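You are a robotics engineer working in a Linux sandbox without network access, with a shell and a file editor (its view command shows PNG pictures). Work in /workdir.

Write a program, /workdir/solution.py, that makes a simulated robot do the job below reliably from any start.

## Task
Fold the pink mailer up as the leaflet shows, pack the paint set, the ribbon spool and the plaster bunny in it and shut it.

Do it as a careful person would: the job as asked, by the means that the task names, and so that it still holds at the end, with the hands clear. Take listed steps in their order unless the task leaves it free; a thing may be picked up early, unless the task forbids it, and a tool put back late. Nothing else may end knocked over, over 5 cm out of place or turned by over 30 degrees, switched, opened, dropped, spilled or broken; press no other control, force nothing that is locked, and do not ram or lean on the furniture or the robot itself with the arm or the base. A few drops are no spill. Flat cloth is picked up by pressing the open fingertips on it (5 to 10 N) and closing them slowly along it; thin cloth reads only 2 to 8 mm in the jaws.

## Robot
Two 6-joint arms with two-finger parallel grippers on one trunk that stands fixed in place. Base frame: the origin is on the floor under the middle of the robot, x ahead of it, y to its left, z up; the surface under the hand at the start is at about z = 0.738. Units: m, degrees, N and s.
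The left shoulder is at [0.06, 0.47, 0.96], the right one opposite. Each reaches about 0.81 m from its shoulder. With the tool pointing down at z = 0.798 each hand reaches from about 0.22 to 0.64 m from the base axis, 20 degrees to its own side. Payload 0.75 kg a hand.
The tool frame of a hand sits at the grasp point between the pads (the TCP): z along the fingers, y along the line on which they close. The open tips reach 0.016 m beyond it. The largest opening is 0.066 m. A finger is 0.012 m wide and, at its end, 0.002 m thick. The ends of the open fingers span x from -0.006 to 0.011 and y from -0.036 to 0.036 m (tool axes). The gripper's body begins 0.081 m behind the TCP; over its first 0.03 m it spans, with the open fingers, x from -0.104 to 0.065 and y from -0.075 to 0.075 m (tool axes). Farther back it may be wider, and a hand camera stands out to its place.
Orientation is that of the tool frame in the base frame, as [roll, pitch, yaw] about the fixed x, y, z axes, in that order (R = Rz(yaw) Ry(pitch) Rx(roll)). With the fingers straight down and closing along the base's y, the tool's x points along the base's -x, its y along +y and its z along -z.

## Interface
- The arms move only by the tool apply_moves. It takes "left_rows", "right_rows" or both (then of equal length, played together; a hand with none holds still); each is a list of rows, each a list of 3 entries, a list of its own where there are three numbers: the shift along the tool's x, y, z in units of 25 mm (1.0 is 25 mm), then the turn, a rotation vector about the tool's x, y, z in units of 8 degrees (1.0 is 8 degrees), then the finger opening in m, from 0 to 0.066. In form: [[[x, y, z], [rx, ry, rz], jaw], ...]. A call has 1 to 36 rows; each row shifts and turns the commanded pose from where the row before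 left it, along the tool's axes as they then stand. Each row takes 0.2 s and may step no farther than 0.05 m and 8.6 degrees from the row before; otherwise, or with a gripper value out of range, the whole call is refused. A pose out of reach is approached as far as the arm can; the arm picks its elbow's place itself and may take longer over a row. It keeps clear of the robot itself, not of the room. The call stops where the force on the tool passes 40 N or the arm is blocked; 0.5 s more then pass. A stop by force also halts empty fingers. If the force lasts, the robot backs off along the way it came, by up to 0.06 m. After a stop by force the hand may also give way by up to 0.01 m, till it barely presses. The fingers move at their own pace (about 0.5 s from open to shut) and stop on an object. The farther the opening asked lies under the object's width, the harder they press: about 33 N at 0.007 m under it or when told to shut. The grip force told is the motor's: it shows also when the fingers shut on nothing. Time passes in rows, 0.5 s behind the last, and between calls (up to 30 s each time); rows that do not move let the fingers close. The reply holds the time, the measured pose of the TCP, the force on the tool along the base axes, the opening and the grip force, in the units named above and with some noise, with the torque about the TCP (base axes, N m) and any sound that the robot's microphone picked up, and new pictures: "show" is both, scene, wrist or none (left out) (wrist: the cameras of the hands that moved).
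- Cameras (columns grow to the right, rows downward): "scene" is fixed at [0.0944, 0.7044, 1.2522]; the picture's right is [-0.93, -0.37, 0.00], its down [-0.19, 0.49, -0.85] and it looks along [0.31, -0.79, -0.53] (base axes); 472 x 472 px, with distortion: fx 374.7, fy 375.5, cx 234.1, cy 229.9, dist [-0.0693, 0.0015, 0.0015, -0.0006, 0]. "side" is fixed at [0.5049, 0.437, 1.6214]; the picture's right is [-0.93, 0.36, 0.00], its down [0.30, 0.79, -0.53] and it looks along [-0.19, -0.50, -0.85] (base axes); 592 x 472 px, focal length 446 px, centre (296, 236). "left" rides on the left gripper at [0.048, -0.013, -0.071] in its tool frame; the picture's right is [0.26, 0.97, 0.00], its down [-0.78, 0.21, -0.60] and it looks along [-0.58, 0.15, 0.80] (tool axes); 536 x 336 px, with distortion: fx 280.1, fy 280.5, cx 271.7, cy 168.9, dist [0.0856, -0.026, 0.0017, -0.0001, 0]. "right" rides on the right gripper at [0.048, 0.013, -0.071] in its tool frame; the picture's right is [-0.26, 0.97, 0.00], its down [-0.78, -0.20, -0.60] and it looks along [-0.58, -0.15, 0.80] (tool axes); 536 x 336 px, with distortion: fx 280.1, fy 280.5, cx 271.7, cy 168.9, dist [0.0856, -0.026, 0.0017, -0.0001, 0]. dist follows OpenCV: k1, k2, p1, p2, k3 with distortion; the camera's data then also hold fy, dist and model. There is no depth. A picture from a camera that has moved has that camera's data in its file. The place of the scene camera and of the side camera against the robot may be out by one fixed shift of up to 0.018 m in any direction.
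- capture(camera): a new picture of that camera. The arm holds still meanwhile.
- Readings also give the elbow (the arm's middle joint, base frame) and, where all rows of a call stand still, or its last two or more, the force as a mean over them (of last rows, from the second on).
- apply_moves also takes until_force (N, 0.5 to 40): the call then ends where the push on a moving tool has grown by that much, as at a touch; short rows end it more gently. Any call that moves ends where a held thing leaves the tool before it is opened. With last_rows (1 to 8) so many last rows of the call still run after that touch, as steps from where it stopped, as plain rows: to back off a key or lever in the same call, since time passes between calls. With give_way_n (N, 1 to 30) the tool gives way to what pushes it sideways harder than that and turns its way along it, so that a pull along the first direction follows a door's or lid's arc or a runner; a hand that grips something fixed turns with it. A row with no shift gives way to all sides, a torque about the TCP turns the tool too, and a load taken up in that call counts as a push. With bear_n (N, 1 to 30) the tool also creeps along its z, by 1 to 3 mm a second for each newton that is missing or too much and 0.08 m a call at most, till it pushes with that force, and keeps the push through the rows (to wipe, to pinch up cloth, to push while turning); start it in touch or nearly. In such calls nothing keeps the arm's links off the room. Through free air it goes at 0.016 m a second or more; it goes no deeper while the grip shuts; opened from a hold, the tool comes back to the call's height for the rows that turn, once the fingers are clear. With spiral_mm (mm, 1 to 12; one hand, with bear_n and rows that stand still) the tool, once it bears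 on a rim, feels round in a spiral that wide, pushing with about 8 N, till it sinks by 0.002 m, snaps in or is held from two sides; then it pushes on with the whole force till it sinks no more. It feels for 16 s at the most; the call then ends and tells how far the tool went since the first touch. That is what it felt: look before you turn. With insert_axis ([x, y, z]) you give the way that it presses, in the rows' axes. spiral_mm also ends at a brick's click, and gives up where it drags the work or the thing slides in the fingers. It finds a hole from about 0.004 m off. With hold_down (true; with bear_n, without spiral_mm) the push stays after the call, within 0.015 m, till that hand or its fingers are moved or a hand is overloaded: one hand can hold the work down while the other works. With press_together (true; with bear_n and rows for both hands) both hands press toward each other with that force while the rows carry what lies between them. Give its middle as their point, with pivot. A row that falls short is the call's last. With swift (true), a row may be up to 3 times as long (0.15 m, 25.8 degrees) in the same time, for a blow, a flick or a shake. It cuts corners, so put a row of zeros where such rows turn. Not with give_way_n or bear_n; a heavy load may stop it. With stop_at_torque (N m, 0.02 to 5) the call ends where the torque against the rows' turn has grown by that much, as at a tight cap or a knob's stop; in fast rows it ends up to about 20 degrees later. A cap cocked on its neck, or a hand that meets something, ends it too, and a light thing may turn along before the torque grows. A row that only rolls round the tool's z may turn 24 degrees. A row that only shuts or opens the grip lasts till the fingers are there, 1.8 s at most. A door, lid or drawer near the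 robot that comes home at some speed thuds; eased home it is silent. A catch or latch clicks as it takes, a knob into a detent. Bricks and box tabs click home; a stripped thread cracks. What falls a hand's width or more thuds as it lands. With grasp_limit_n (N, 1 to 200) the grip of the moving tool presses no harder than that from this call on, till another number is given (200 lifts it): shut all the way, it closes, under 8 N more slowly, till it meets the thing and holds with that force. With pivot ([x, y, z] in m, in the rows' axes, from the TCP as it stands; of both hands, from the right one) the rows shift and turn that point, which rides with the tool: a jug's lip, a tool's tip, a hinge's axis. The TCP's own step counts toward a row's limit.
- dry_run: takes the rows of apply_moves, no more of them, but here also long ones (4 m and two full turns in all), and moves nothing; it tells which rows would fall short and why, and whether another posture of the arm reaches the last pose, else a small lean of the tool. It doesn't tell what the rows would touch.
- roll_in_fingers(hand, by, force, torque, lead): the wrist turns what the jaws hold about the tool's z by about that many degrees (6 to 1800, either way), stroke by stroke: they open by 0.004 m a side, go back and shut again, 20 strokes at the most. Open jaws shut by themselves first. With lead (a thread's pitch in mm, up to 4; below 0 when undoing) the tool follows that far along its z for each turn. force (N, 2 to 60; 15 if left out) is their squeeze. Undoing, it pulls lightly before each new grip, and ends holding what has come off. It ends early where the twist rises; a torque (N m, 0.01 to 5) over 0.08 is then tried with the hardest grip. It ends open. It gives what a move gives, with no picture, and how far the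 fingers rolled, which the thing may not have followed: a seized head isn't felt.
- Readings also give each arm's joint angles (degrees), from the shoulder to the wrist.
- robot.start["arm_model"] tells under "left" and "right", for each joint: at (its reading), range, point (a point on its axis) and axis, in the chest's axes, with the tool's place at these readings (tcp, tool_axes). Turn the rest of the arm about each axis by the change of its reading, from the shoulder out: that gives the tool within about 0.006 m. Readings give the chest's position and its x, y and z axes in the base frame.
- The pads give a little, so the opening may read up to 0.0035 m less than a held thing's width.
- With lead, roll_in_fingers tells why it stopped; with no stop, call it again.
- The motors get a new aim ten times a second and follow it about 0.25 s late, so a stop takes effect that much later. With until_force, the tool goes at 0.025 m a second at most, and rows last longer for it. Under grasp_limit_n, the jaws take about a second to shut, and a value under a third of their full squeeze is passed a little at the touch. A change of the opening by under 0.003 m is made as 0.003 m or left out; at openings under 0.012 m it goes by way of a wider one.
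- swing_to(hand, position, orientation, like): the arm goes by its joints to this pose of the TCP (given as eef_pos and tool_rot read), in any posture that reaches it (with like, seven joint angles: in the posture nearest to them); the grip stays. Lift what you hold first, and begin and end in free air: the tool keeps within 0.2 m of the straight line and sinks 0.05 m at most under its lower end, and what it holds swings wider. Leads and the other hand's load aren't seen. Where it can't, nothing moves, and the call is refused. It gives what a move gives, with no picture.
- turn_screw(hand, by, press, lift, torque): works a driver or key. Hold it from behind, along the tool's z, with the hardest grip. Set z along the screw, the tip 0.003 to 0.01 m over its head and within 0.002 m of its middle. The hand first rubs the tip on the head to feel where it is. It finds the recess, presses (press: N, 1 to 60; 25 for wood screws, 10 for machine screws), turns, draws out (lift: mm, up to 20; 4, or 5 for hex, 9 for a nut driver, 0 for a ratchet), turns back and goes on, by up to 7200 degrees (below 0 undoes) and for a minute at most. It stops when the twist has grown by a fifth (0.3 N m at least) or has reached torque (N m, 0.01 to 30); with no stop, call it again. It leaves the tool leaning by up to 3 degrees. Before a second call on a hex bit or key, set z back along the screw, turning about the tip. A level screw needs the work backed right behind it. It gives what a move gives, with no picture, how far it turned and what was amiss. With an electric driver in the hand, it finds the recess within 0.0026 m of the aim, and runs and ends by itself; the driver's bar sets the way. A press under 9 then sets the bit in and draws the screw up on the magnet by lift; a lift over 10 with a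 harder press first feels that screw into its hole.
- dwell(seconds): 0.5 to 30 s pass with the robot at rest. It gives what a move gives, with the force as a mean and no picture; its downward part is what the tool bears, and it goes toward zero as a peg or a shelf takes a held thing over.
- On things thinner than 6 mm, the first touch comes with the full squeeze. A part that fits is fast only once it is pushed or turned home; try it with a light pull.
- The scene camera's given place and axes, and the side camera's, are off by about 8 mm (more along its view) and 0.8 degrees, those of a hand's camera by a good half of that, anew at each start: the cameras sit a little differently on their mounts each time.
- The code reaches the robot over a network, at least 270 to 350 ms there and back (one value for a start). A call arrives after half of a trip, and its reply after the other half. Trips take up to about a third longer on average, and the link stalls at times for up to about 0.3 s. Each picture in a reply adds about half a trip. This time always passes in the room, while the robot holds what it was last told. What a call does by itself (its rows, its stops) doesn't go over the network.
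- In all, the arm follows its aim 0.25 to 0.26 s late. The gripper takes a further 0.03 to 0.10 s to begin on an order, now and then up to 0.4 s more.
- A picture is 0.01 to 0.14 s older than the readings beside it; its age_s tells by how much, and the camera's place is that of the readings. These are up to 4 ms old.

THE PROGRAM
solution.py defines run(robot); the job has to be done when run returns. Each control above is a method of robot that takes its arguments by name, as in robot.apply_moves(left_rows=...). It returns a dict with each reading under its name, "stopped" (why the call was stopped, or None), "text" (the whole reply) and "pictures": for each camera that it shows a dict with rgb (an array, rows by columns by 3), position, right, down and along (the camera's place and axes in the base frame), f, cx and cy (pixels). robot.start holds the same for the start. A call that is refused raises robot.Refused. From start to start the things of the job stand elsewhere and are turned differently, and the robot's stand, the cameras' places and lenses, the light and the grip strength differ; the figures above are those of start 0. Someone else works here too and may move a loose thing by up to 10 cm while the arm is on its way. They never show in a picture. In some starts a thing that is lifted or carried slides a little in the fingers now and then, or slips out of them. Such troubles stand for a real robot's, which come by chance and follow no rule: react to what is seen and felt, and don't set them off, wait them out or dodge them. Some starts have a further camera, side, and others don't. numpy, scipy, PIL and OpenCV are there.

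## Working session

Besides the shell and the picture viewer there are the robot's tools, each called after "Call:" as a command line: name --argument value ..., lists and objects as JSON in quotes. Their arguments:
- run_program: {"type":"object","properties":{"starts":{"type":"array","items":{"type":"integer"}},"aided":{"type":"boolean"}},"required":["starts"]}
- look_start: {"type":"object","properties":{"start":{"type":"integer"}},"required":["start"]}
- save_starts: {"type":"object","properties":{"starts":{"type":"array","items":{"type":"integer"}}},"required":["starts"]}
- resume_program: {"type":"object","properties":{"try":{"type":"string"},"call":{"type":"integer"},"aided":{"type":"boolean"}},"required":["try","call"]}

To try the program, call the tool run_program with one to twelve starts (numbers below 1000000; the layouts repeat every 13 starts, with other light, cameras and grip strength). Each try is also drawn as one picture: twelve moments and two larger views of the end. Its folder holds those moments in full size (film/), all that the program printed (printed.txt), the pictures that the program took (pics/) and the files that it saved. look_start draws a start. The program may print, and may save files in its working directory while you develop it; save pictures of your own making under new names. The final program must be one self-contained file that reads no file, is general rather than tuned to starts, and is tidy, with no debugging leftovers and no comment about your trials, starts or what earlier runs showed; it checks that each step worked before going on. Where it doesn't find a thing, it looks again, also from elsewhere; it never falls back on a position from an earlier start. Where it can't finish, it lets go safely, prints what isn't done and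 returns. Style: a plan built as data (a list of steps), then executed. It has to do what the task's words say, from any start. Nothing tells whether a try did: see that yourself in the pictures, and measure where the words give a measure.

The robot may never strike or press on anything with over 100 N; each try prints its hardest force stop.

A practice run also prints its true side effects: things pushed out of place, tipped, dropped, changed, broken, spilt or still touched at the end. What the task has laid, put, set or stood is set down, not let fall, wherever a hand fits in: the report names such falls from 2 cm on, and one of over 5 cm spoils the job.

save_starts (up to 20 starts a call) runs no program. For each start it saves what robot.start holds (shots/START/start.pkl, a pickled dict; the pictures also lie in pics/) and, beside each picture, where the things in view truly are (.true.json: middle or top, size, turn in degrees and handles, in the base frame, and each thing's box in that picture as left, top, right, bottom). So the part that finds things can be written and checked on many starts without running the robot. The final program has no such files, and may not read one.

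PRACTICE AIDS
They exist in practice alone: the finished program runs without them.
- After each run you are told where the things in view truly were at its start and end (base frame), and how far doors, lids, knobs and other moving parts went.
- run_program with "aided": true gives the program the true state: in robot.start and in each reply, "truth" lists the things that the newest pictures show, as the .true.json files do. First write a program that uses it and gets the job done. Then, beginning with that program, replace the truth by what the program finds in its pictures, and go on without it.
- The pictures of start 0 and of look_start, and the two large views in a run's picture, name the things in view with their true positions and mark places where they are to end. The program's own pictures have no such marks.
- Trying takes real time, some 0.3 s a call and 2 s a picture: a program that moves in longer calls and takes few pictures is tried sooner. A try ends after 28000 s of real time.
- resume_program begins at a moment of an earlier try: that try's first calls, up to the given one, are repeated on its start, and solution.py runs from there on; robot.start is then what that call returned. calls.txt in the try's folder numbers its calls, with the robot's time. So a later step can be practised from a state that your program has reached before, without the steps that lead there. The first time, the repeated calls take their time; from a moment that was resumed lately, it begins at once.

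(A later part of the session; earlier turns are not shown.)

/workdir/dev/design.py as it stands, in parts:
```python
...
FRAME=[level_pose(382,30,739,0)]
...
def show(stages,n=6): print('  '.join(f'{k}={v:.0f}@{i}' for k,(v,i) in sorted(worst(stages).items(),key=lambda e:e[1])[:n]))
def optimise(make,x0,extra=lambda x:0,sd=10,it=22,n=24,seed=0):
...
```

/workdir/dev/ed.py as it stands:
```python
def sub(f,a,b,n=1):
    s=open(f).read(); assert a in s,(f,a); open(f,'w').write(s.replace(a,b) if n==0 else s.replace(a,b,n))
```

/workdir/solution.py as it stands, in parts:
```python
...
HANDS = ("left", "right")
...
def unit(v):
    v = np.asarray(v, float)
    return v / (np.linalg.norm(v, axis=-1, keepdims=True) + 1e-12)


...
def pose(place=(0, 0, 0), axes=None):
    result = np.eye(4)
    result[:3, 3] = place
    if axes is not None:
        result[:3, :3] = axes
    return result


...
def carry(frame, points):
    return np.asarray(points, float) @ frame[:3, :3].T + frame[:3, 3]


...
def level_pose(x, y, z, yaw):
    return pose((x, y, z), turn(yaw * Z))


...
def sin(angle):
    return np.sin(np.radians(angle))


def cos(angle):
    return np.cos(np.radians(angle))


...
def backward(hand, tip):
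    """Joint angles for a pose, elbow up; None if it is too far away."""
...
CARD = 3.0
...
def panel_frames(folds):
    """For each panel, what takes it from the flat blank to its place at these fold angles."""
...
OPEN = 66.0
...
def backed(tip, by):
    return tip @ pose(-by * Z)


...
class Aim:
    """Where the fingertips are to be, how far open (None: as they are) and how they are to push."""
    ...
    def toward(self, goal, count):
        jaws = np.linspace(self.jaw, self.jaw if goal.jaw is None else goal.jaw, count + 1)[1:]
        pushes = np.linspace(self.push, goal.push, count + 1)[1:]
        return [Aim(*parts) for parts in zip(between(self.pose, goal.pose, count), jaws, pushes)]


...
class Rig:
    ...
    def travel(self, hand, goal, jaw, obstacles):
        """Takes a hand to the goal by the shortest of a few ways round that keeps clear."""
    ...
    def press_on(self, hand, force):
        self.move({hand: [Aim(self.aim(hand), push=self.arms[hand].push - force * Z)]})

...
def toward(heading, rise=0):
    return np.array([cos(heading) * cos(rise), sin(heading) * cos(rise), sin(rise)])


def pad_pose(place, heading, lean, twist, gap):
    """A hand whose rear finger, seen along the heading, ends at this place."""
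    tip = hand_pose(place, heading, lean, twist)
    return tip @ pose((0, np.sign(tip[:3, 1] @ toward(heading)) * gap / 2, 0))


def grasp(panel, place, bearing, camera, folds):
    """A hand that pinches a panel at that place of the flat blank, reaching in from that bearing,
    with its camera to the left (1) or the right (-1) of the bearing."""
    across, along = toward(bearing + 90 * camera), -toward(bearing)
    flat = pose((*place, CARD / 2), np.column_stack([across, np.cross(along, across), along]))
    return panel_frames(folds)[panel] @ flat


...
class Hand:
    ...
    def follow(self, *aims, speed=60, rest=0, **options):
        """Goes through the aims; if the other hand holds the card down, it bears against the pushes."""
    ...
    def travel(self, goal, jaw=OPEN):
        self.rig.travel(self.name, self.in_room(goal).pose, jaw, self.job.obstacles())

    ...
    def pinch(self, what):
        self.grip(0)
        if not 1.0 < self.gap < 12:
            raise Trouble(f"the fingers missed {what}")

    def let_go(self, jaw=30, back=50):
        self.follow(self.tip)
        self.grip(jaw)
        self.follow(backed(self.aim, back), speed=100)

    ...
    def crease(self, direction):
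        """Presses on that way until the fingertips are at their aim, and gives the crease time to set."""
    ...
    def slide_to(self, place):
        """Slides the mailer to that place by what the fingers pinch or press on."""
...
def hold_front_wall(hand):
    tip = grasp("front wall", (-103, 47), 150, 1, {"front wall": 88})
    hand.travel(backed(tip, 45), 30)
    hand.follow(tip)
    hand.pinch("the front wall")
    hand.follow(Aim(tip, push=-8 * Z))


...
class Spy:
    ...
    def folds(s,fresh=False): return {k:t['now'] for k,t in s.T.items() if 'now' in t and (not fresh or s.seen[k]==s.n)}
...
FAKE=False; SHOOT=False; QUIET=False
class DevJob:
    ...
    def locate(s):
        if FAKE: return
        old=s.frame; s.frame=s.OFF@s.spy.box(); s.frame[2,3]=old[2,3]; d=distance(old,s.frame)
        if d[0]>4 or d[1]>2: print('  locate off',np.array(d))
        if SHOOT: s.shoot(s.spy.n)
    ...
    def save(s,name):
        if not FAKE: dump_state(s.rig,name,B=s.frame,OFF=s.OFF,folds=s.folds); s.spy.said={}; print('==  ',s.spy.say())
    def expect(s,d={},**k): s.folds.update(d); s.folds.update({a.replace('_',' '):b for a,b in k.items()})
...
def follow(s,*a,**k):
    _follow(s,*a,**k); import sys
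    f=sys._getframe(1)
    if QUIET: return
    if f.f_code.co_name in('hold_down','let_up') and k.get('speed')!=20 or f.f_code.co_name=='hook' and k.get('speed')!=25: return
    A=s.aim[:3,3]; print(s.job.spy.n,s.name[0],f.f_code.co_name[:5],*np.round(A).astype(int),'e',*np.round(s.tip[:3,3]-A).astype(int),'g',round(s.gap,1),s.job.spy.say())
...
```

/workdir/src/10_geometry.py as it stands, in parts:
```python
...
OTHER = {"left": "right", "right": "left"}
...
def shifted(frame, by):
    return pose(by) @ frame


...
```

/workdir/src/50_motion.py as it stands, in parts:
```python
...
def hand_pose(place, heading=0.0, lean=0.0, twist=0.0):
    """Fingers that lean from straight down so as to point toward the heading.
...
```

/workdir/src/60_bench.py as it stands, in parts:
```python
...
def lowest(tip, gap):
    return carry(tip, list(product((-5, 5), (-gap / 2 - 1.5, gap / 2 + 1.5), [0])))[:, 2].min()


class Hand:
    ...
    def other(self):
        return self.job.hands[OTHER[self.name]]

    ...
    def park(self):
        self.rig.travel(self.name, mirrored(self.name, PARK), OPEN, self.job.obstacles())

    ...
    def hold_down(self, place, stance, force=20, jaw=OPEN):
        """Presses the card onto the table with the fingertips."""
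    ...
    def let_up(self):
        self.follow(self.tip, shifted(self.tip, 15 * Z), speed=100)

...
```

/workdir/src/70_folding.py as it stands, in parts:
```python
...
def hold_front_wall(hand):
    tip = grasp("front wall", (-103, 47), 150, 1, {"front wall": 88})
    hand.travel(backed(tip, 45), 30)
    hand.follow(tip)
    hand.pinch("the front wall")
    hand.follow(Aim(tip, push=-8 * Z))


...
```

View /workdir/runs/054_start0/film.png

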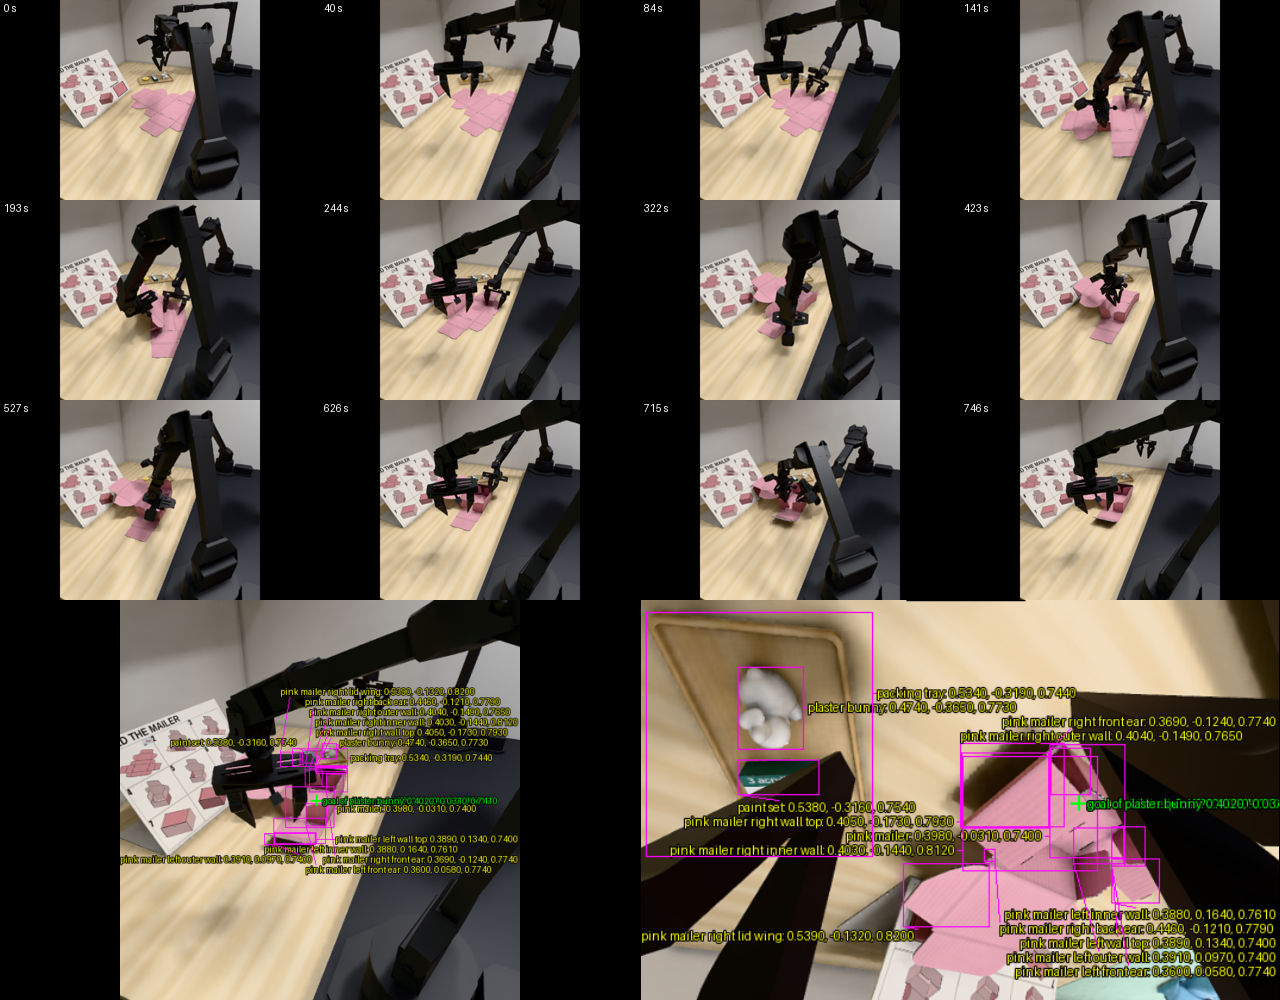

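```bash
cd /workdir
cat > src/72_lid.py <<'E'


# ---------------------------------------------------------------- the lid

def lid_folds(slope, flap=0):
    return {"back wall": 89, "lid": slope - 89, "tuck flap": flap}


def lid_slope(job):
    return job.folds["back wall"] + job.folds["lid"]


def flap_grasp(slope, flap):
    return grasp("tuck flap", (281, 60), 80, 1, lid_folds(slope, flap))


def fold_flap(job):
    hand, slope = job.left, lid_slope(job)
    hand.travel(backed(flap_grasp(slope, 0), 40), 50)
    hand.follow(flap_grasp(slope, 0))
    hand.pinch("the tuck flap")
    for flap in (45, 90, 135):
        job.expect(tuck_flap=flap)
    hand.follow(*[flap_grasp(slope, flap) for flap in np.linspace(15, 135, 9)], rest=20)
    hand.follow(*[flap_grasp(slope, flap) for flap in (120, 100, 82)])
    job.expect(tuck_flap=80)
    hand.let_go(back=40)


def fork(slope, wing, radius, slack, tilt=20):
    """The hand with its upper fingertip against the outside of the wing and its lower finger under the lid."""
    jaw = max(12, radius * sin(wing - tilt) + slack)
    place = (196, 81.5, CARD / 2) + radius * toward(90, wing)
    return Aim(panel_frames(lid_folds(slope))["lid"] @ pad_pose(place, -90, 90 - tilt, 180, -jaw), jaw)


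def fold_wing(job, side):
    hand, slope = job.hands[side], lid_slope(job)
    start = fork(slope, -12, 85, 0)
    hand.travel(start.pose, start.jaw)
    hand.follow(*[fork(slope, wing, radius, 12) for wing, radius in
                  ((-16, 52), (10, 48), (35, 44), (60, 44), (85, 44), (110, 44), (130, 44))], speed=40)
    hand.follow(fork(slope, 149, 44, 2), speed=30, rest=20)
    job.expect({f"{side} lid wing": 88})
    hand.follow(fork(slope, 125, 44, 12), fork(slope, 95, 44, 12), fork(slope, 50, 60, 25))


def corner_straddle(slope, flap, on_lid=32, on_flap=32, slant=45, v=25):
    """The hand with one fingertip on the lid and the other on the tuck flap, so far from their crease."""
    frames = panel_frames(lid_folds(slope, flap))
    rear = carry(frames["lid"], (242.4 - on_lid, v, 0))
    front = carry(frames["tuck flap"], (242.4 + on_flap, v, 0))
    across = unit(front - rear)
    along = cos(slant) * np.cross(across, Y) - sin(slant) * Y
    across *= SENSE
    return Aim(pose((rear + front) / 2, np.column_stack([np.cross(across, along), across, along])),
               min(OPEN, np.linalg.norm(front - rear)))
SENSE=1
E
cat > dev/exp.py <<'E'
STATE='052_start9/state_walls.pkl'
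def body(job):
    job.folds.update(job.spy.folds())
    hold_front_wall(job.right); job.right.slide_to((370,30,0)); job.locate(); job.rig.press_on('right',8)
    fold_flap(job); job.save('flap'); job.locate(); job.folds.update({} if FAKE else job.spy.folds())
    fold_wing(job,'left'); job.save('lwing')
E
F=1 ./mk; python3 - <<'E'
import sys; sys.path[:0]=['dev','.']
from design import *
import solution as S
np.set_printoptions(precision=0,suppress=True)
box={'front wall':89,**{f'{s} {p}':90 for s in HANDS for p in('front ear','back ear','outer wall','wall top','inner wall','lid wing')}}
for place in ((330,60,0),(370,30,0),(330,0,25)):
  FRAME[0]=level_pose(*place[:2],739,place[2])
  for S.SENSE in(1,-1):
    print(place,S.SENSE)
    st=[(25,60,45,20,60),(60,60,45,20,55),(95,75,40,28,45),(125,110,34,32,35),(160,118,32,32,30)]
    for a in st:
        A=corner_straddle(*a); print('  ',backward('left',FRAME[0]@A.pose),end=' '); show([({'left':(A.pose,A.jaw,np.zeros(3))},{**box,**lid_folds(a[0],max(80,a[1]))},{'left':('L','TF')})],3)
E
```

```text
calls 20 ok
(330, 60, 0) 1
   [  22.   74.   58.  107.  104. -178.] l:table=-17@0  l:J2=-11@0  l:LLW.f=5@0
   [ 23.  61.  65.  89. 103. 154.] l:LLW.f=8@0  l:J2=15@0  l:q3=33@0
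   [ 28.  39.  83.  64.  86. 120.] l:LLW.f=13@0  l:q3=51@0  l:J2=59@0
   [ 44.  15. 112.  46.  38. 101.] l:LLW.f=13@0  l:FW.f=63@0  l:J5=65@0
   [  66.   17.  132. -129.   22.  -91.] l:FW.f=8@0  l:platform=11@0  l:LLW.f=15@0
(330, 60, 0) -1
   [ 22.  76.  56. 107. 104.   3.] l:table=-29@0  l:J2=-13@0  l:LLW.f=5@0
   [ 23.  63.  63.  89. 103. -25.] l:LLW.f=8@0  l:J2=13@0  l:q3=31@0
   [ 28.  40.  81.  64.  86. -59.] l:LLW.f=13@0  l:q3=49@0  l:J2=58@0
   [ 44.  15. 111.  45.  38. -78.] l:LLW.f=13@0  l:FW.f=63@0  l:J5=66@0
   [  67.   17.  131. -126.   22.   86.] l:FW.f=9@0  l:platform=10@0  l:LLW.f=15@0
(370, 30, 0) 1
   [  23.   89.   25.  110.   97. -161.] l:J2=-40@0  l:table=-17@0  l:q3=-7@0
   [ 24.  74.  39.  93. 102. 168.] l:J2=-9@0  l:q3=7@0  l:LLW.f=8@0
   [ 29.  49.  65.  64.  89. 128.] l:LLW.f=13@0  l:q3=33@0  l:J2=41@0
   [ 43.  23.  99.  42.  42. 105.] l:LLW.f=13@0  l:FW.f=63@0  l:BW.f=66@0
   [  62.   22.  122. -125.   17.  -99.] l:FW.f=8@0  l:LLW.f=15@0  l:J5=25@0
(370, 30, 0) -1
   None l:far=-46@0
   [ 24.  76.  34.  93. 102.  -9.] l:J2=-14@0  l:q3=2@0  l:LLW.f=8@0
   [ 29.  49.  63.  64.  90. -51.] l:LLW.f=13@0  l:q3=31@0  l:J2=39@0
   [ 43.  23.  98.  41.  42. -73.] l:LLW.f=13@0  l:FW.f=63@0  l:q3=66@0
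   [  63.   22.  121. -121.   17.   78.] l:FW.f=9@0  l:LLW.f=15@0  l:J5=24@0
(330, 0, 25) 1
   [ 26.  61.  93. 125.  98. 155.] l:table=-17@0  l:LLW.f=5@0  l:J2=15@0
   [ 27.  47.  98. 108.  86. 133.] l:LLW.f=8@0  l:J2=44@0  l:LOW.rail=49@0
   [ 35.  28. 104.  85.  59. 117.] l:LLW.f=13@0  l:BW.f=65@0  l:q3=72@0
   [ 58.  18. 108.  17.  20. 159.] l:LLW.f=13@0  l:J6=27@0  l:FW.f=63@0
   [  79.   31.  104.  -71.   43. -122.] l:platform=-5@0  l:FW.f=8@0  l:LLW.f=15@0
(330, 0, 25) -1
   [ 26.  62.  92. 125.  97. -24.] l:table=-29@0  l:LLW.f=5@0  l:J2=13@0
   [ 26.  48.  97. 108.  86. -47.] l:LLW.f=8@0  l:J2=42@0  l:LOW.rail=49@0
   [ 35.  29. 103.  84.  59. -62.] l:LLW.f=13@0  l:BW.f=64@0  l:LOW.cam=65@0
   [ 58.  18. 107.  16.  21. -20.] l:LLW.f=13@0  l:J5=33@0  l:FW.f=63@0
   [ 79.  32. 103. -70.  44.  56.] l:platform=-5@0  l:FW.f=9@0  l:LLW.f=15@0VET hand.follow(tip) | r:RWT.f=1@3 r:RIW.f=1@3 /4
VET hand.pinch("the front wall") | r:FW.f=-3@0 r:RWT.f=1@0 r:RIW.f=1@0 /1
VET self.rig.move({self.name: [Aim(start, push=push) | r:FW.f=-7@3 r:RWT.f=1@0 r:RIW.f=1@0 /9
VET self.move({hand: [Aim(self.aim(hand), push=self. | r:FW.f=-3@0 r:RWT.f=1@0 r:RIW.f=1@0 /1
VET hand.pinch("the tuck flap") | l:TF.f=-2@0 /1
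VET hand.follow(*[flap_grasp(slope, flap) for flap i | l:J6=-5@19 l:TF.f=-5@25 /27
VET hand.let_go(back=40) | l:TF.f=-3@0 /1
VET hand.follow(*[fork(slope, wing, radius, 12) for  | l:LLW.f=-11@19 /20
VET hand.follow(fork(slope, 149, 44, 2), speed=30, r | l:LLW.f=-11@1 l:L.f=0@2 /3
VET hand.follow(fork(slope, 125, 44, 12), fork(slope | l:LLW.f=-8@0 /8
```

```bash
cd /workdir && sed -i 's/(281, 60), 80, 1, lid/(281, 60), 80, -1, lid/; s/^SENSE=1/SENSE=-1/' src/72_lid.py && python3 - <<'E'
import sys; sys.path.insert(0,'dev')
from ed import sub
sub('src/72_lid.py','''    for flap in (45, 90, 135):
        job.expect(tuck_flap=flap)
''','')
sub('src/70_folding.py','(-103, 47), 150','(-103, 42), 150')
E
F=1 ./mk
```

```text
calls 21 okVET hand.pinch("the front wall") | r:FW.f=-3@0 /1
VET self.rig.move({self.name: [Aim(start, push=push) | r:FW.f=-7@3 /9
VET self.move({hand: [Aim(self.aim(hand), push=self. | r:FW.f=-3@0 /1
VET hand.pinch("the tuck flap") | l:TF.f=-2@0 /1
VET hand.follow(*[flap_grasp(slope, flap) for flap i | l:TF.f=-6@0 /27
VET hand.let_go(back=40) | l:TF.f=-3@0 /1
VET hand.follow(*[fork(slope, wing, radius, 12) for  | l:LLW.f=-11@19 /20
VET hand.follow(fork(slope, 149, 44, 2), speed=30, r | l:LLW.f=-11@1 l:L.f=0@2 /3
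VET hand.follow(fork(slope, 125, 44, 12), fork(slope | l:LLW.f=-8@0 /8
```

Call:
resume_program --try "052_start9" --call 273 --aided true

```text
start 9: the program ran to its end; ended at 759 s after 21 calls; force stops 0; side effects: kit box front is still touched; picture: runs/055_start9/film.png
truly, at the start (base frame, m): pink mailer middle [0.335, -0.019, 0.742], turned -77.0 degrees; paint set middle [0.558, -0.388, 0.757], turned -171.0 degrees; pink mailer inside top [0.339, -0.018, 0.744], turned -77.0 degrees; ribbon spool middle [0.55, -0.318, 0.756], turned -174.0 degrees; plaster bunny middle [0.566, -0.468, 0.776], turned -84.0 degrees; pink mailer back wall middle [0.426, 0.001, 0.742], turned to -0.0 degrees (shut 90.0, open 0.0); pink mailer left outer wall middle [0.307, 0.106, 0.742], turned to -0.0 degrees (shut 90.0, open 0.0); pink mailer left back ear middle [0.4, 0.114, 0.742], turned to 0.0 degrees (shut 90.0, open 0.0); pink mailer front wall middle [0.244, -0.04, 0.742], turned to 0.0 degrees (shut 90.0, open 0.0); pink mailer left wall top middle [0.299, 0.143, 0.742], turned to 0.0 degrees (shut 90.0, open 0.0); pink mailer left front ear middle [0.22, 0.074, 0.742], turned to -0.0 degrees (shut 90.0, open 0.0); pink mailer right outer wall middle [0.363, -0.144, 0.742], turned to -0.0 degrees (shut 90.0, open 0.0); pink mailer right back ear middle [0.45, -0.113, 0.742], turned to 0.0 degrees (shut 90.0, open 0.0); pink mailer lid middle [0.516, 0.021, 0.742], turned to -0.0 degrees (shut 90.0, open 0.0); pink mailer left inner wall middle [0.291, 0.179, 0.742], turned to 0.0 degrees (shut 90.0, open 0.0); pink mailer right front ear middle [0.27, -0.153, 0.742], turned to -0.0 degrees (shut 90.0, open 0.0)
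truly, at the end (base frame, m): pink mailer middle [0.377, 0.02, 0.743], turned -97.0 degrees; paint set middle [0.558, -0.388, 0.757], turned -171.0 degrees; pink mailer inside top [0.381, 0.019, 0.744], turned -97.0 degrees; ribbon spool middle [0.55, -0.318, 0.756], turned -174.0 degrees; plaster bunny middle [0.566, -0.468, 0.776], turned -84.0 degrees; pink mailer right front ear middle [0.334, -0.066, 0.776], turned to 89.5 degrees (shut 90.0, open 0.0); pink mailer front wall middle [0.318, 0.027, 0.777], turned to 89.5 degrees (shut 90.0, open 0.0); pink mailer right inner wall middle [0.367, -0.066, 0.778], turned to 91.2 degrees (shut 90.0, open 0.0); pink mailer right wall top middle [0.366, -0.07, 0.812], turned to 88.2 degrees (shut 90.0, open 0.0); pink mailer left lid wing middle [0.479, 0.102, 0.865], turned to 62.2 degrees (shut 90.0, open 0.0); pink mailer right outer wall middle [0.366, -0.073, 0.778], turned to 89.6 degrees (shut 90.0, open 0.0); pink mailer right back ear middle [0.398, -0.074, 0.776], turned to 89.5 degrees (shut 90.0, open 0.0); pink mailer left wall top middle [0.387, 0.109, 0.812], turned to 89.2 degrees (shut 90.0, open 0.0); pink mailer left back ear middle [0.42, 0.105, 0.776], turned to 89.5 degrees (shut 90.0, open 0.0); pink mailer back wall middle [0.435, 0.013, 0.778], turned to 90.5 degrees (shut 90.0, open 0.0); pink mailer left outer wall middle [0.388, 0.112, 0.778], turned to 89.6 degrees (shut 90.0, open 0.0)
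truly, parts that move: pink mailer back wall turns from 90 (shut) to 0 (open) degrees: -0 at the start, -0 to 90.5 on the way, 90.5 at the end; pink mailer left outer wall turns from 90 (shut) to 0 (open) degrees: -0 at the start, -4.9 to 90.4 on the way, 89.6 at the end; pink mailer left back ear turns from 90 (shut) to 0 (open) degrees: 0 at the start, 0 to 90.1 on the way, 89.5 at the end; pink mailer front wall turns from 90 (shut) to 0 (open) degrees: 0 at the start, 0 to 91.9 on the way, 89.5 at the end; pink mailer left wall top turns from 90 (shut) to 0 (open) degrees: 0 at the start, -1 to 90.4 on the way, 89.2 at the end; pink mailer left front ear turns from 90 (shut) to 0 (open) degrees: -0 at the start, -0 to 90.1 on the way, 89.5 at the end; pink mailer right outer wall turns from 90 (shut) to 0 (open) degrees: -0 at the start, -5.7 to 90.4 on the way, 89.6 at the end; pink mailer right back ear turns from 90 (shut) to 0 (open) degrees: 0 at the start, 0 to 90 on the way, 89.5 at the end
```

```bash
cd /workdir && ./outs "" 330
```

```text
## 055_start9
276 r hold_ -61 42 45 e -1 2 0 g 29.1 @389,-31,-1 BW89 FW89 LBE90 LFE90 LIW90 LLW-12 LOW90 LWT89 L-58 RBE90 RFE90 RIW91 RLW-13 ROW90 RWT88 TF-1
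277 r grip -61 42 45 e -2 0 0 g 1.9 @387,-31,-1
278 r hold_ -61 42 45 e -2 0 0 g 1.9 @386,-30,-1
283 l fold_ 191 60 149 e -1 0 -3 g 49.3 @367,30,1
284 l grip 191 60 149 e 0 -1 -2 g 1.9 L-60 TF0
286 l fold_ 121 60 139 e -1 -1 0 g 1.9 @367,30,0 L-58 TF134
287 l fold_ 143 60 165 e -1 -1 -2 g 1.9 @367,30,1 BW90 L-59 TF82
288 l let_g 143 59 163 e 1 0 -1 g 1.9 L-60
289 l grip 143 59 163 e 1 0 -1 g 30.1 TF78
290 l let_g 140 98 170 e 1 0 -3 g 30.1 
== state flap at call 290
==   @367,30,1 BW90 FW89 LBE90 LFE90 LIW90 LLW-12 LOW90 LWT89 L-60 RBE90 RFE90 RIW91 RLW-13 ROW90 RWT88 TF78
292 l fold_ 115 62 112 e 6 6 2 g 53.1 @378,19,-7 LLW94 L-53
293 l fold_ 116 50 109 e 7 7 2 g 35.8 LLW109 L-60
294 l fold_ 109 129 122 e 2 1 -2 g 54.7 @377,19,-7 FW90 LLW62
== state lwing at call 294
==   @377,19,-7 BW90 FW90 LBE90 LFE90 LIW90 LLW62 LOW90 LWT89 L-60 RBE90 RFE90 RIW91 RLW-13 ROW90 RWT88 TF78
```

```bash
cd /workdir && cat >> dev/design.py <<'E'
BOX={'front wall':89,'back wall':89,**{f'{s} {p}':90 for s in HANDS for p in('front ear','back ear','outer wall','wall top','inner wall')}}
def A(a): a=a if isinstance(a,Aim) else Aim(a,3); return a.pose,a.jaw,a.push
np.set_printoptions(precision=0,suppress=True,linewidth=200)
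E
python3 - <<'E'
import sys; sys.path[:0]=['dev','.']
from design import *
FRAME[0]=level_pose(365,30,739,0)
def mk(u,v,hd,ln,tw):
    T=hand_pose((u,v,0),hd,ln,tw); T=shifted(T,(3-lowest(T,66))*Z); out=[]
    for h in HANDS:
      for w in (60,149):
        out.append(({OTHER[h]:(T,66,-20*Z),h:A(fork(30,w,44,12))},{**BOX,**lid_folds(30,80),f'{h} lid wing':w,f'{OTHER[h]} lid wing':88},{h:('L','LLW','RLW')}))
    return out
optimise(mk,[25,0,-30,20,0],extra=lambda x:-0.1*x[0],it=12)
show(mk(32,0,0,20,0)); show(mk(32,0,-30,20,-30))
E
```

```text
[17, 5, -6, 10, 7] 14.3  r:ROW.rail=17@0  l:LOW.rail=17@2  r:RWT.rail=17@0  l:LWT.rail=17@2  r:RIW.rail=18@0  l:LIW.rail=18@2
r:LIW.rail=10@0  r:RIW.rail=10@0  l:LIW.rail=10@2  l:RIW.rail=10@2  r:LWT.rail=10@0  r:RWT.rail=10@0
r:BW.f=-4@0  l:BW.f=-4@2  r:L.f=-3@0  l:L.f=-3@2  r:RWT.f=6@0  l:LIW.f=6@2
```

```bash
cd /workdir && python3 - <<'E'
import sys; sys.path.insert(0,'dev')
from ed import sub
sub('src/72_lid.py','''def fork(slope, wing, radius, slack, tilt=20):''','''def fork(slope, wing, radius, slack, force=0, tilt=20):''')
sub('src/72_lid.py','''180, -jaw), jaw)''','''180, -jaw), jaw, -force * Y)''')
sub('src/72_lid.py','''    hand.follow(*[fork(slope, wing, radius, 12) for''','''    hand.follow(*[fork(slope, wing, radius, 12, 2.4 * max(0, sin(wing))) for''')
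sub('src/72_lid.py','''fork(slope, 149, 44, 2)''','''fork(slope, 149, 44, 2, 1.2)''')
sub('src/72_lid.py','''    start = fork(slope, -12, 85, 0)
''','''    hand.other.hold_down((27, 0), (0, 15, 0))
    job.locate()
    start = fork(slope, -16, 85, 0)
''')
sub('src/72_lid.py','((-16, 52), (10','((-24, 55), (10')
E
cat > dev/exp.py <<'E'
STATE='055_start9/state_flap.pkl'
def body(job):
    job.folds.update(job.spy.folds()); job.locate()
    job.right.let_go()
    fold_wing(job,'left'); job.save('lwing')
    job.right.let_up(); job.right.park()
    fold_wing(job,'right'); job.save('rwing')
E
./mk
```

```text
calls 22 ok
```

Call:
resume_program --try "055_start9" --call 290 --aided true

```text
start 9: the program ran to its end; ended at 832 s after 28 calls; force stops 0; side effects: kit box flap is still touched; kit box left side is still touched; picture: runs/056_start9/film.png
truly, at the start (base frame, m): pink mailer middle [0.335, -0.019, 0.742], turned -77.0 degrees; paint set middle [0.558, -0.388, 0.757], turned -171.0 degrees; pink mailer inside top [0.339, -0.018, 0.744], turned -77.0 degrees; ribbon spool middle [0.55, -0.318, 0.756], turned -174.0 degrees; plaster bunny middle [0.566, -0.468, 0.776], turned -84.0 degrees; pink mailer back wall middle [0.426, 0.001, 0.742], turned to -0.0 degrees (shut 90.0, open 0.0); pink mailer left outer wall middle [0.307, 0.106, 0.742], turned to -0.0 degrees (shut 90.0, open 0.0); pink mailer left back ear middle [0.4, 0.114, 0.742], turned to 0.0 degrees (shut 90.0, open 0.0); pink mailer front wall middle [0.244, -0.04, 0.742], turned to 0.0 degrees (shut 90.0, open 0.0); pink mailer left wall top middle [0.299, 0.143, 0.742], turned to 0.0 degrees (shut 90.0, open 0.0); pink mailer left front ear middle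 [0.22, 0.074, 0.742], turned to -0.0 degrees (shut 90.0, open 0.0); pink mailer right outer wall middle [0.363, -0.144, 0.742], turned to -0.0 degrees (shut 90.0, open 0.0); pink mailer right back ear middle [0.45, -0.113, 0.742], turned to 0.0 degrees (shut 90.0, open 0.0); pink mailer lid middle [0.516, 0.021, 0.742], turned to -0.0 degrees (shut 90.0, open 0.0); pink mailer left inner wall middle [0.291, 0.179, 0.742], turned to 0.0 degrees (shut 90.0, open 0.0); pink mailer right front ear middle [0.27, -0.153, 0.742], turned to -0.0 degrees (shut 90.0, open 0.0)
truly, at the end (base frame, m): pink mailer middle [0.247, -0.079, 0.743], turned -82.0 degrees; paint set middle [0.558, -0.388, 0.757], turned -171.0 degrees; pink mailer inside top [0.251, -0.079, 0.744], turned -82.0 degrees; ribbon spool middle [0.55, -0.318, 0.756], turned -174.0 degrees; plaster bunny middle [0.566, -0.468, 0.776], turned -84.0 degrees; pink mailer left lid wing middle [0.334, 0.042, 0.776], turned to -7.9 degrees (shut 90.0, open 0.0); pink mailer tuck flap middle [0.38, -0.06, 0.771], turned to 161.5 degrees (shut 90.0, open 0.0); pink mailer right lid wing middle [0.365, -0.17, 0.776], turned to -9.0 degrees (shut 90.0, open 0.0); pink mailer lid middle [0.352, -0.064, 0.779], turned to -124.9 degrees (shut 90.0, open 0.0); pink mailer right wall top middle [0.26, -0.168, 0.812], turned to 88.1 degrees (shut 90.0, open 0.0); pink mailer back wall middle [0.305, -0.071, 0.777], turned to 90.6 degrees (shut 90.0, open 0.0); pink mailer right outer wall middle [0.261, -0.172, 0.777], turned to 89.6 degrees (shut 90.0, open 0.0); pink mailer right inner wall middle [0.26, -0.165, 0.778], turned to 91.3 degrees (shut 90.0, open 0.0); pink mailer left outer wall middle [0.233, 0.013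, 0.777], turned to 89.6 degrees (shut 90.0, open 0.0); pink mailer left inner wall middle [0.234, 0.006, 0.778], turned to 90.4 degrees (shut 90.0, open 0.0); pink mailer left wall top middle [0.234, 0.01, 0.812], turned to 89.0 degrees (shut 90.0, open 0.0)
truly, parts that move: pink mailer back wall turns from 90 (shut) to 0 (open) degrees: -0 at the start, -0 to 91.1 on the way, 90.6 at the end; pink mailer left outer wall turns from 90 (shut) to 0 (open) degrees: -0 at the start, -0 to 89.6 on the way, 89.6 at the end; pink mailer left back ear turns from 90 (shut) to 0 (open) degrees: 0 at the start, 0 to 89.5 on the way, 89.5 at the end; pink mailer front wall turns from 90 (shut) to 0 (open) degrees: 0 at the start, 0 to 90.1 on the way, 90.1 at the end; pink mailer left wall top turns from 90 (shut) to 0 (open) degrees: 0 at the start, 0 to 89.3 on the way, 89 at the end; pink mailer left front ear turns from 90 (shut) to 0 (open) degrees: -0 at the start, -0 to -0 on the way, -0 at the end; pink mailer right outer wall turns from 90 (shut) to 0 (open) degrees: -0 at the start, -0 to 89.6 on the way, 89.6 at the end; pink mailer right back ear turns from 90 (shut) to 0 (open) degrees: 0 at the start, 0 to 0 on the way, 0 at the end
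```

```bash
cd /workdir && ./outs "" 330
```

```text
## 056_start9
291 r let_g -60 42 45 e 0 2 1 g 1.9 @367,29,1 BW90 FW89 LBE90 LFE90 LIW90 LLW-12 LOW90 LWT89 L-60 RBE90 RFE90 RIW91 RLW-13 ROW90 RWT88 TF78
292 r grip -60 42 45 e 1 1 2 g 29.8 
293 r let_g -61 66 88 e 3 0 3 g 29.8 
301 r hold_ 27 0 4 e 1 1 0 g 65.9 
303 l fold_ 115 62 112 e 23 19 11 g 53.8 @368,28,0 BW91 LLW-15 L-19
304 l fold_ 116 50 109 e 33 28 14 g 36.2 LLW-18 L-28
305 l fold_ 109 129 122 e 2 1 0 g 55.0 @368,27,0 LLW-4 L-13
== state lwing at call 305
==   @368,27,0 BW91 FW89 LBE90 LFE90 LIW90 LLW-4 LOW90 LWT89 L-13 RBE90 RFE90 RIW91 RLW-13 ROW90 RWT88 TF78
314 l hold_ 27 0 4 e 5 5 -3 g 65.9 @247,-79,8 FW90 LLW-8 L-125 RLW-9 TF162
  locate off [161.4   7. ]
316 r fold_ 115 62 112 e -1 -6 6 g 55.0 
317 r fold_ 116 50 109 e 1 -4 5 g 36.5 
318 r fold_ 109 129 122 e 2 0 5 g 54.4 
== state rwing at call 318
==   @247,-79,8 BW91 FW90 LBE90 LFE90 LIW90 LLW-8 LOW90 LWT89 L-125 RBE90 RFE90 RIW91 RLW-9 ROW90 RWT88 TF162
```

```bash
cd /workdir
python3 - <<'E'
s=open('src/72_lid.py').read()
a=s.index('def fold_wing'); b=s.index('def corner_straddle')
s=s[:a]+'''def fold_wing(job, side):
    hand, name = job.hands[side], f"{side} lid wing"

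    def wing_grasp(wing):
        return grasp("left lid wing", (196, 122), 75, 1, {**lid_folds(slope), "left lid wing": wing})

    hand.other.hold_down((27, 0), (0, 15, 0))
    job.locate()
    slope = lid_slope(job)
    hand.travel(backed(wing_grasp(0), 40), 50)
    hand.follow(wing_grasp(0))
    hand.pinch("the lid's wing")
    hand.follow(*map(wing_grasp, (25, 50, 75, 100)), rest=10)
    hand.follow(*map(wing_grasp, (80, 55)))
    job.expect({name: 55})
    hand.let_go(back=35)
    start = fork(slope, 25, 85, 12)
    hand.travel(start.pose, start.jaw)
    hand.follow(*[fork(slope, wing, 44, 12, force) for wing, force in ((40, 0), (60, 1.5), (85, 2.4), (110, 2.2), (130, 1.8))],
                speed=40)
    hand.follow(fork(slope, 149, 44, 2, 1.2), speed=30, rest=20)
    job.expect({name: 88})
    hand.follow(fork(slope, 125, 44, 12), fork(slope, 95, 44, 12), fork(slope, 50, 60, 25))


'''+s[b:]
open('src/72_lid.py','w').write(s)
E
cat dev/exp.py; ./mk
```

```text
STATE='055_start9/state_flap.pkl'
def body(job):
    job.folds.update(job.spy.folds()); job.locate()
    job.right.let_go()
    fold_wing(job,'left'); job.save('lwing')
    job.right.let_up(); job.right.park()
    fold_wing(job,'right'); job.save('rwing')
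calls 38 okVET hand.follow(*map(wing_grasp, (25, 50, 75, 100)), | hands=6@15 /16
VET hand.follow(*map(wing_grasp, (25, 50, 75, 100)), | r:q3=33@15 hands=6@15 /16
```

Call:
resume_program --try "055_start9" --call 290 --aided true

```text
start 9: the program ran to its end; ended at 869 s after 42 calls; force stops 0; side effects: kit box is still touched; picture: runs/057_start9/film.png
truly, at the start (base frame, m): pink mailer middle [0.335, -0.019, 0.742], turned -77.0 degrees; paint set middle [0.558, -0.388, 0.757], turned -171.0 degrees; pink mailer inside top [0.339, -0.018, 0.744], turned -77.0 degrees; ribbon spool middle [0.55, -0.318, 0.756], turned -174.0 degrees; plaster bunny middle [0.566, -0.468, 0.776], turned -84.0 degrees; pink mailer back wall middle [0.426, 0.001, 0.742], turned to -0.0 degrees (shut 90.0, open 0.0); pink mailer left outer wall middle [0.307, 0.106, 0.742], turned to -0.0 degrees (shut 90.0, open 0.0); pink mailer left back ear middle [0.4, 0.114, 0.742], turned to 0.0 degrees (shut 90.0, open 0.0); pink mailer front wall middle [0.244, -0.04, 0.742], turned to 0.0 degrees (shut 90.0, open 0.0); pink mailer left wall top middle [0.299, 0.143, 0.742], turned to 0.0 degrees (shut 90.0, open 0.0); pink mailer left front ear middle [0.22, 0.074, 0.742], turned to -0.0 degrees (shut 90.0, open 0.0); pink mailer right outer wall middle [0.363, -0.144, 0.742], turned to -0.0 degrees (shut 90.0, open 0.0); pink mailer right back ear middle [0.45, -0.113, 0.742], turned to 0.0 degrees (shut 90.0, open 0.0); pink mailer lid middle [0.516, 0.021, 0.742], turned to -0.0 degrees (shut 90.0, open 0.0); pink mailer left inner wall middle [0.291, 0.179, 0.742], turned to 0.0 degrees (shut 90.0, open 0.0); pink mailer right front ear middle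 [0.27, -0.153, 0.742], turned to -0.0 degrees (shut 90.0, open 0.0)
truly, at the end (base frame, m): pink mailer middle [0.367, 0.029, 0.742], turned -89.0 degrees; paint set middle [0.558, -0.388, 0.757], turned -171.0 degrees; pink mailer inside top [0.371, 0.029, 0.744], turned -89.0 degrees; ribbon spool middle [0.55, -0.318, 0.756], turned -174.0 degrees; plaster bunny middle [0.566, -0.468, 0.776], turned -84.0 degrees; pink mailer back wall middle [0.426, 0.03, 0.777], turned to 90.3 degrees (shut 90.0, open 0.0); pink mailer right lid wing middle [0.465, -0.054, 0.862], turned to 85.4 degrees (shut 90.0, open 0.0); pink mailer front wall middle [0.308, 0.028, 0.777], turned to 89.5 degrees (shut 90.0, open 0.0); pink mailer right inner wall middle [0.369, -0.058, 0.778], turned to 91.2 degrees (shut 90.0, open 0.0); pink mailer right outer wall middle [0.369, -0.065, 0.777], turned to 89.6 degrees (shut 90.0, open 0.0); pink mailer left outer wall middle [0.366, 0.122, 0.777], turned to 89.6 degrees (shut 90.0, open 0.0); pink mailer right front ear middle [0.336, -0.062, 0.776], turned to 89.5 degrees (shut 90.0, open 0.0); pink mailer right wall top middle [0.369, -0.062, 0.812], turned to 88.2 degrees (shut 90.0, open 0.0); pink mailer left wall top middle [0.366, 0.119, 0.812], turned to 89.1 degrees (shut 90.0, open 0.0); pink mailer lid middle [0.476, 0.03, 0.839], turned to -61.3 degrees (shut 90.0, open 0.0); pink mailer left lid wing middle [0.462, 0.114, 0.862], turned to 86.9 degrees (shut 90.0, open 0.0)
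truly, parts that move: pink mailer back wall turns from 90 (shut) to 0 (open) degrees: -0 at the start, -0 to 90.7 on the way, 90.3 at the end; pink mailer left outer wall turns from 90 (shut) to 0 (open) degrees: -0 at the start, -0 to 89.6 on the way, 89.6 at the end; pink mailer left back ear turns from 90 (shut) to 0 (open) degrees: 0 at the start, 0 to 0 on the way, 0 at the end; pink mailer front wall turns from 90 (shut) to 0 (open) degrees: 0 at the start, 0 to 89.5 on the way, 89.5 at the end; pink mailer left wall top turns from 90 (shut) to 0 (open) degrees: 0 at the start, 0 to 89.2 on the way, 89.1 at the end; pink mailer left front ear turns from 90 (shut) to 0 (open) degrees: -0 at the start, -0 to -0 on the way, -0 at the end; pink mailer right outer wall turns from 90 (shut) to 0 (open) degrees: -0 at the start, -0 to 89.6 on the way, 89.6 at the end; pink mailer right back ear turns from 90 (shut) to 0 (open) degrees: 0 at the start, 0 to 0 on the way, 0 at the end
```

```bash
cd /workdir && ./outs "" 330
```

```text
## 057_start9
291 r let_g -60 42 45 e 0 2 1 g 1.9 @367,29,1 BW90 FW89 LBE90 LFE90 LIW90 LLW-12 LOW90 LWT89 L-60 RBE90 RFE90 RIW91 RLW-13 ROW90 RWT88 TF78
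292 r grip -60 42 45 e 2 1 2 g 29.8 
293 r let_g -61 66 88 e 3 0 3 g 29.8 
301 r hold_ 27 0 4 e 1 0 0 g 65.9 
303 l fold_ 119 122 104 e -1 -1 0 g 49.0 
304 l grip 119 122 104 e 0 -1 -1 g 1.9 BW89 LLW-1 L-61 TF77
305 l fold_ 100 74 139 e 1 2 -1 g 1.9 BW90 LLW100 L-60
306 l fold_ 103 105 133 e 1 1 -1 g 1.9 LLW55 L-61
307 l let_g 103 105 132 e 0 0 0 g 1.9 LLW54
308 l grip 103 105 132 e 0 0 0 g 30.1 
309 l let_g 97 125 161 e 0 3 -1 g 30.1 
311 l fold_ 115 62 112 e -3 -3 1 g 55.0 LLW139 L-57
312 l fold_ 116 50 109 e -1 -1 0 g 36.2 LLW150 L-62
313 l fold_ 109 129 122 e 2 1 -1 g 54.1 LLW87
== state lwing at call 313
==   @367,29,1 BW90 FW89 LBE90 LFE90 LIW90 LLW87 LOW90 LWT89 L-62 RBE90 RFE90 RIW91 RLW-13 ROW90 RWT88 TF77
320 l hold_ 27 0 4 e -1 0 0 g 65.9 
322 r fold_ 119 122 104 e 2 1 0 g 49.0 
323 r grip 119 122 104 e 3 1 1 g 1.9 L-60 RLW0
324 r fold_ 100 74 139 e 2 0 3 g 1.9 RLW99
325 r fold_ 103 105 133 e 1 1 2 g 1.9 BW91 L-61 RLW55
326 r let_g 104 106 135 e -1 0 1 g 1.9 RLW56
327 r grip 104 106 135 e 1 -1 4 g 29.8 RLW53
328 r let_g 98 125 164 e -2 1 0 g 29.8 
330 r fold_ 115 62 112 e 0 -3 4 g 54.7 BW90 FW90 L-57 RLW136
331 r fold_ 116 50 109 e 2 -2 3 g 36.5 L-62 RLW148
332 r fold_ 109 129 122 e -1 1 2 g 54.7 L-61 RLW85
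== state rwing at call 332
==   @367,29,1 BW90 FW90 LBE90 LFE90 LIW90 LLW87 LOW90 LWT89 L-61 RBE90 RFE90 RIW91 RLW85 ROW90 RWT88 TF77
```

```bash
cd /workdir
python3 - <<'E'
s=open('src/72_lid.py').read()
s=s.replace('''    across *= SENSE
''','').replace('SENSE=-1\n','').replace('''    across = unit(front - rear)
    along = cos(slant) * np.cross(across, Y) - sin(slant) * Y''','''    across = unit(rear - front)
    along = cos(slant) * np.cross(Y, across) - sin(slant) * Y''')
s+='''

def raise_lid(job):
    hand, slope = job.left, lid_slope(job)

    def wing_grasp(slope):
        return grasp("left lid wing", (192, 116), 50, 1, {**lid_folds(slope), "left lid wing": 88})

    hand.travel(backed(wing_grasp(slope), 45), 30)
    hand.follow(wing_grasp(slope))
    hand.pinch("the lid's wing")
    for part in np.linspace(slope, 118, 5):
        job.expect(lid=part - 89)
        hand.follow(Aim(wing_grasp(part), push=-2.5 * Z))
    hand.follow(Aim(wing_grasp(118), push=-2.5 * Z), rest=15)
    hand.follow(wing_grasp(106))
    job.expect(lid=15)
    hand.let_go(back=40)


def shut_lid(job):
    hand, slope = job.left, lid_slope(job)
    start = corner_straddle(slope, 77, slant=40)
    hand.travel(backed(start.pose, 45), OPEN)
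    hand.follow(start.pose)
    for slope, flap, slant, force in ((slope, 85, 40, 2), (110, 105, 38, 4), (120, 115, 36, 3), (130, 118, 34, 2), (140, 118, 32, 2),
                                      (150, 118, 30, 2), (160, 116, 30, 2)):
        job.expect(lid_folds(slope, flap))
        hand.follow(replace(corner_straddle(slope, flap, slant=slant), push=-force * Z), speed=30)
'''
open('src/72_lid.py','w').write(s)
E
cat > dev/exp.py <<'E'
STATE='057_start9/state_rwing.pkl'
def body(job):
    job.folds.update(job.spy.folds()); job.locate()
    job.right.park(); job.left.let_up(); job.left.park()
    hold_front_wall(job.right); job.right.slide_to((340,60,10)); job.right.let_go(); job.right.park(); job.locate(); job.save('placed')
    raise_lid(job); job.locate(); job.folds.update({} if FAKE else job.spy.folds()); job.save('lid')
    shut_lid(job); job.save('entry')
E
./mk
```

```text
calls 36 ok
```

Call:
resume_program --try "057_start9" --call 332 --aided true

```text
start 9: the program ran to its end; ended at 960 s after 36 calls; force stops 0; side effects: kit box lid is still touched; picture: runs/058_start9/film.png
truly, at the start (base frame, m): pink mailer middle [0.335, -0.019, 0.742], turned -77.0 degrees; paint set middle [0.558, -0.388, 0.757], turned -171.0 degrees; pink mailer inside top [0.339, -0.018, 0.744], turned -77.0 degrees; ribbon spool middle [0.55, -0.318, 0.756], turned -174.0 degrees; plaster bunny middle [0.566, -0.468, 0.776], turned -84.0 degrees; pink mailer back wall middle [0.426, 0.001, 0.742], turned to -0.0 degrees (shut 90.0, open 0.0); pink mailer left outer wall middle [0.307, 0.106, 0.742], turned to -0.0 degrees (shut 90.0, open 0.0); pink mailer left back ear middle [0.4, 0.114, 0.742], turned to 0.0 degrees (shut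 90.0, open 0.0); pink mailer front wall middle [0.244, -0.04, 0.742], turned to 0.0 degrees (shut 90.0, open 0.0); pink mailer left wall top middle [0.299, 0.143, 0.742], turned to 0.0 degrees (shut 90.0, open 0.0); pink mailer left front ear middle [0.22, 0.074, 0.742], turned to -0.0 degrees (shut 90.0, open 0.0); pink mailer right outer wall middle [0.363, -0.144, 0.742], turned to -0.0 degrees (shut 90.0, open 0.0); pink mailer right back ear middle [0.45, -0.113, 0.742], turned to 0.0 degrees (shut 90.0, open 0.0); pink mailer lid middle [0.516, 0.021, 0.742], turned to -0.0 degrees (shut 90.0, open 0.0); pink mailer left inner wall middle [0.291, 0.179, 0.742], turned to 0.0 degrees (shut 90.0, open 0.0); pink mailer right front ear middle [0.27, -0.153, 0.742], turned to -0.0 degrees (shut 90.0, open 0.0)
truly, at the end (base frame, m): pink mailer middle [0.362, 0.074, 0.742], turned -77.0 degrees; paint set middle [0.558, -0.388, 0.757], turned -171.0 degrees; pink mailer inside top [0.365, 0.075, 0.744], turned -77.0 degrees; ribbon spool middle [0.55, -0.318, 0.756], turned -174.0 degrees; plaster bunny middle [0.566, -0.468, 0.776], turned -84.0 degrees; pink mailer tuck flap middle [0.311, 0.062, 0.812], turned to 107.0 degrees (shut 90.0, open 0.0); pink mailer lid middle [0.364, 0.074, 0.827], turned to 72.8 degrees (shut 90.0, open 0.0); pink mailer front wall middle [0.304, 0.06, 0.777], turned to 89.5 degrees (shut 90.0, open 0.0); pink mailer left lid wing middle [0.338, 0.153, 0.803], turned to 88.8 degrees (shut 90.0, open 0.0); pink mailer left wall top middle [0.341, 0.162, 0.812], turned to 89.1 degrees (shut 90.0, open 0.0); pink mailer left outer wall middle [0.34, 0.165, 0.777], turned to 89.6 degrees (shut 90.0, open 0.0); pink mailer right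 lid wing middle [0.376, -0.008, 0.803], turned to 88.8 degrees (shut 90.0, open 0.0); pink mailer back wall middle [0.418, 0.087, 0.777], turned to 91.1 degrees (shut 90.0, open 0.0); pink mailer right wall top middle [0.382, -0.014, 0.812], turned to 88.2 degrees (shut 90.0, open 0.0); pink mailer right front ear middle [0.35, -0.021, 0.776], turned to 89.5 degrees (shut 90.0, open 0.0); pink mailer right inner wall middle [0.382, -0.01, 0.778], turned to 91.2 degrees (shut 90.0, open 0.0)
truly, parts that move: pink mailer back wall turns from 90 (shut) to 0 (open) degrees: -0 at the start, -0 to 91.1 on the way, 91.1 at the end; pink mailer left outer wall turns from 90 (shut) to 0 (open) degrees: -0 at the start, -0 to 89.6 on the way, 89.6 at the end; pink mailer left back ear turns from 90 (shut) to 0 (open) degrees: 0 at the start, 0 to 0 on the way, 0 at the end; pink mailer front wall turns from 90 (shut) to 0 (open) degrees: 0 at the start, 0 to 89.5 on the way, 89.5 at the end; pink mailer left wall top turns from 90 (shut) to 0 (open) degrees: 0 at the start, 0 to 89.2 on the way, 89.1 at the end; pink mailer left front ear turns from 90 (shut) to 0 (open) degrees: -0 at the start, -0 to -0 on the way, -0 at the end; pink mailer right outer wall turns from 90 (shut) to 0 (open) degrees: -0 at the start, -0 to 89.6 on the way, 89.6 at the end; pink mailer right back ear turns from 90 (shut) to 0 (open) degrees: 0 at the start, 0 to 0 on the way, 0 at the end
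```

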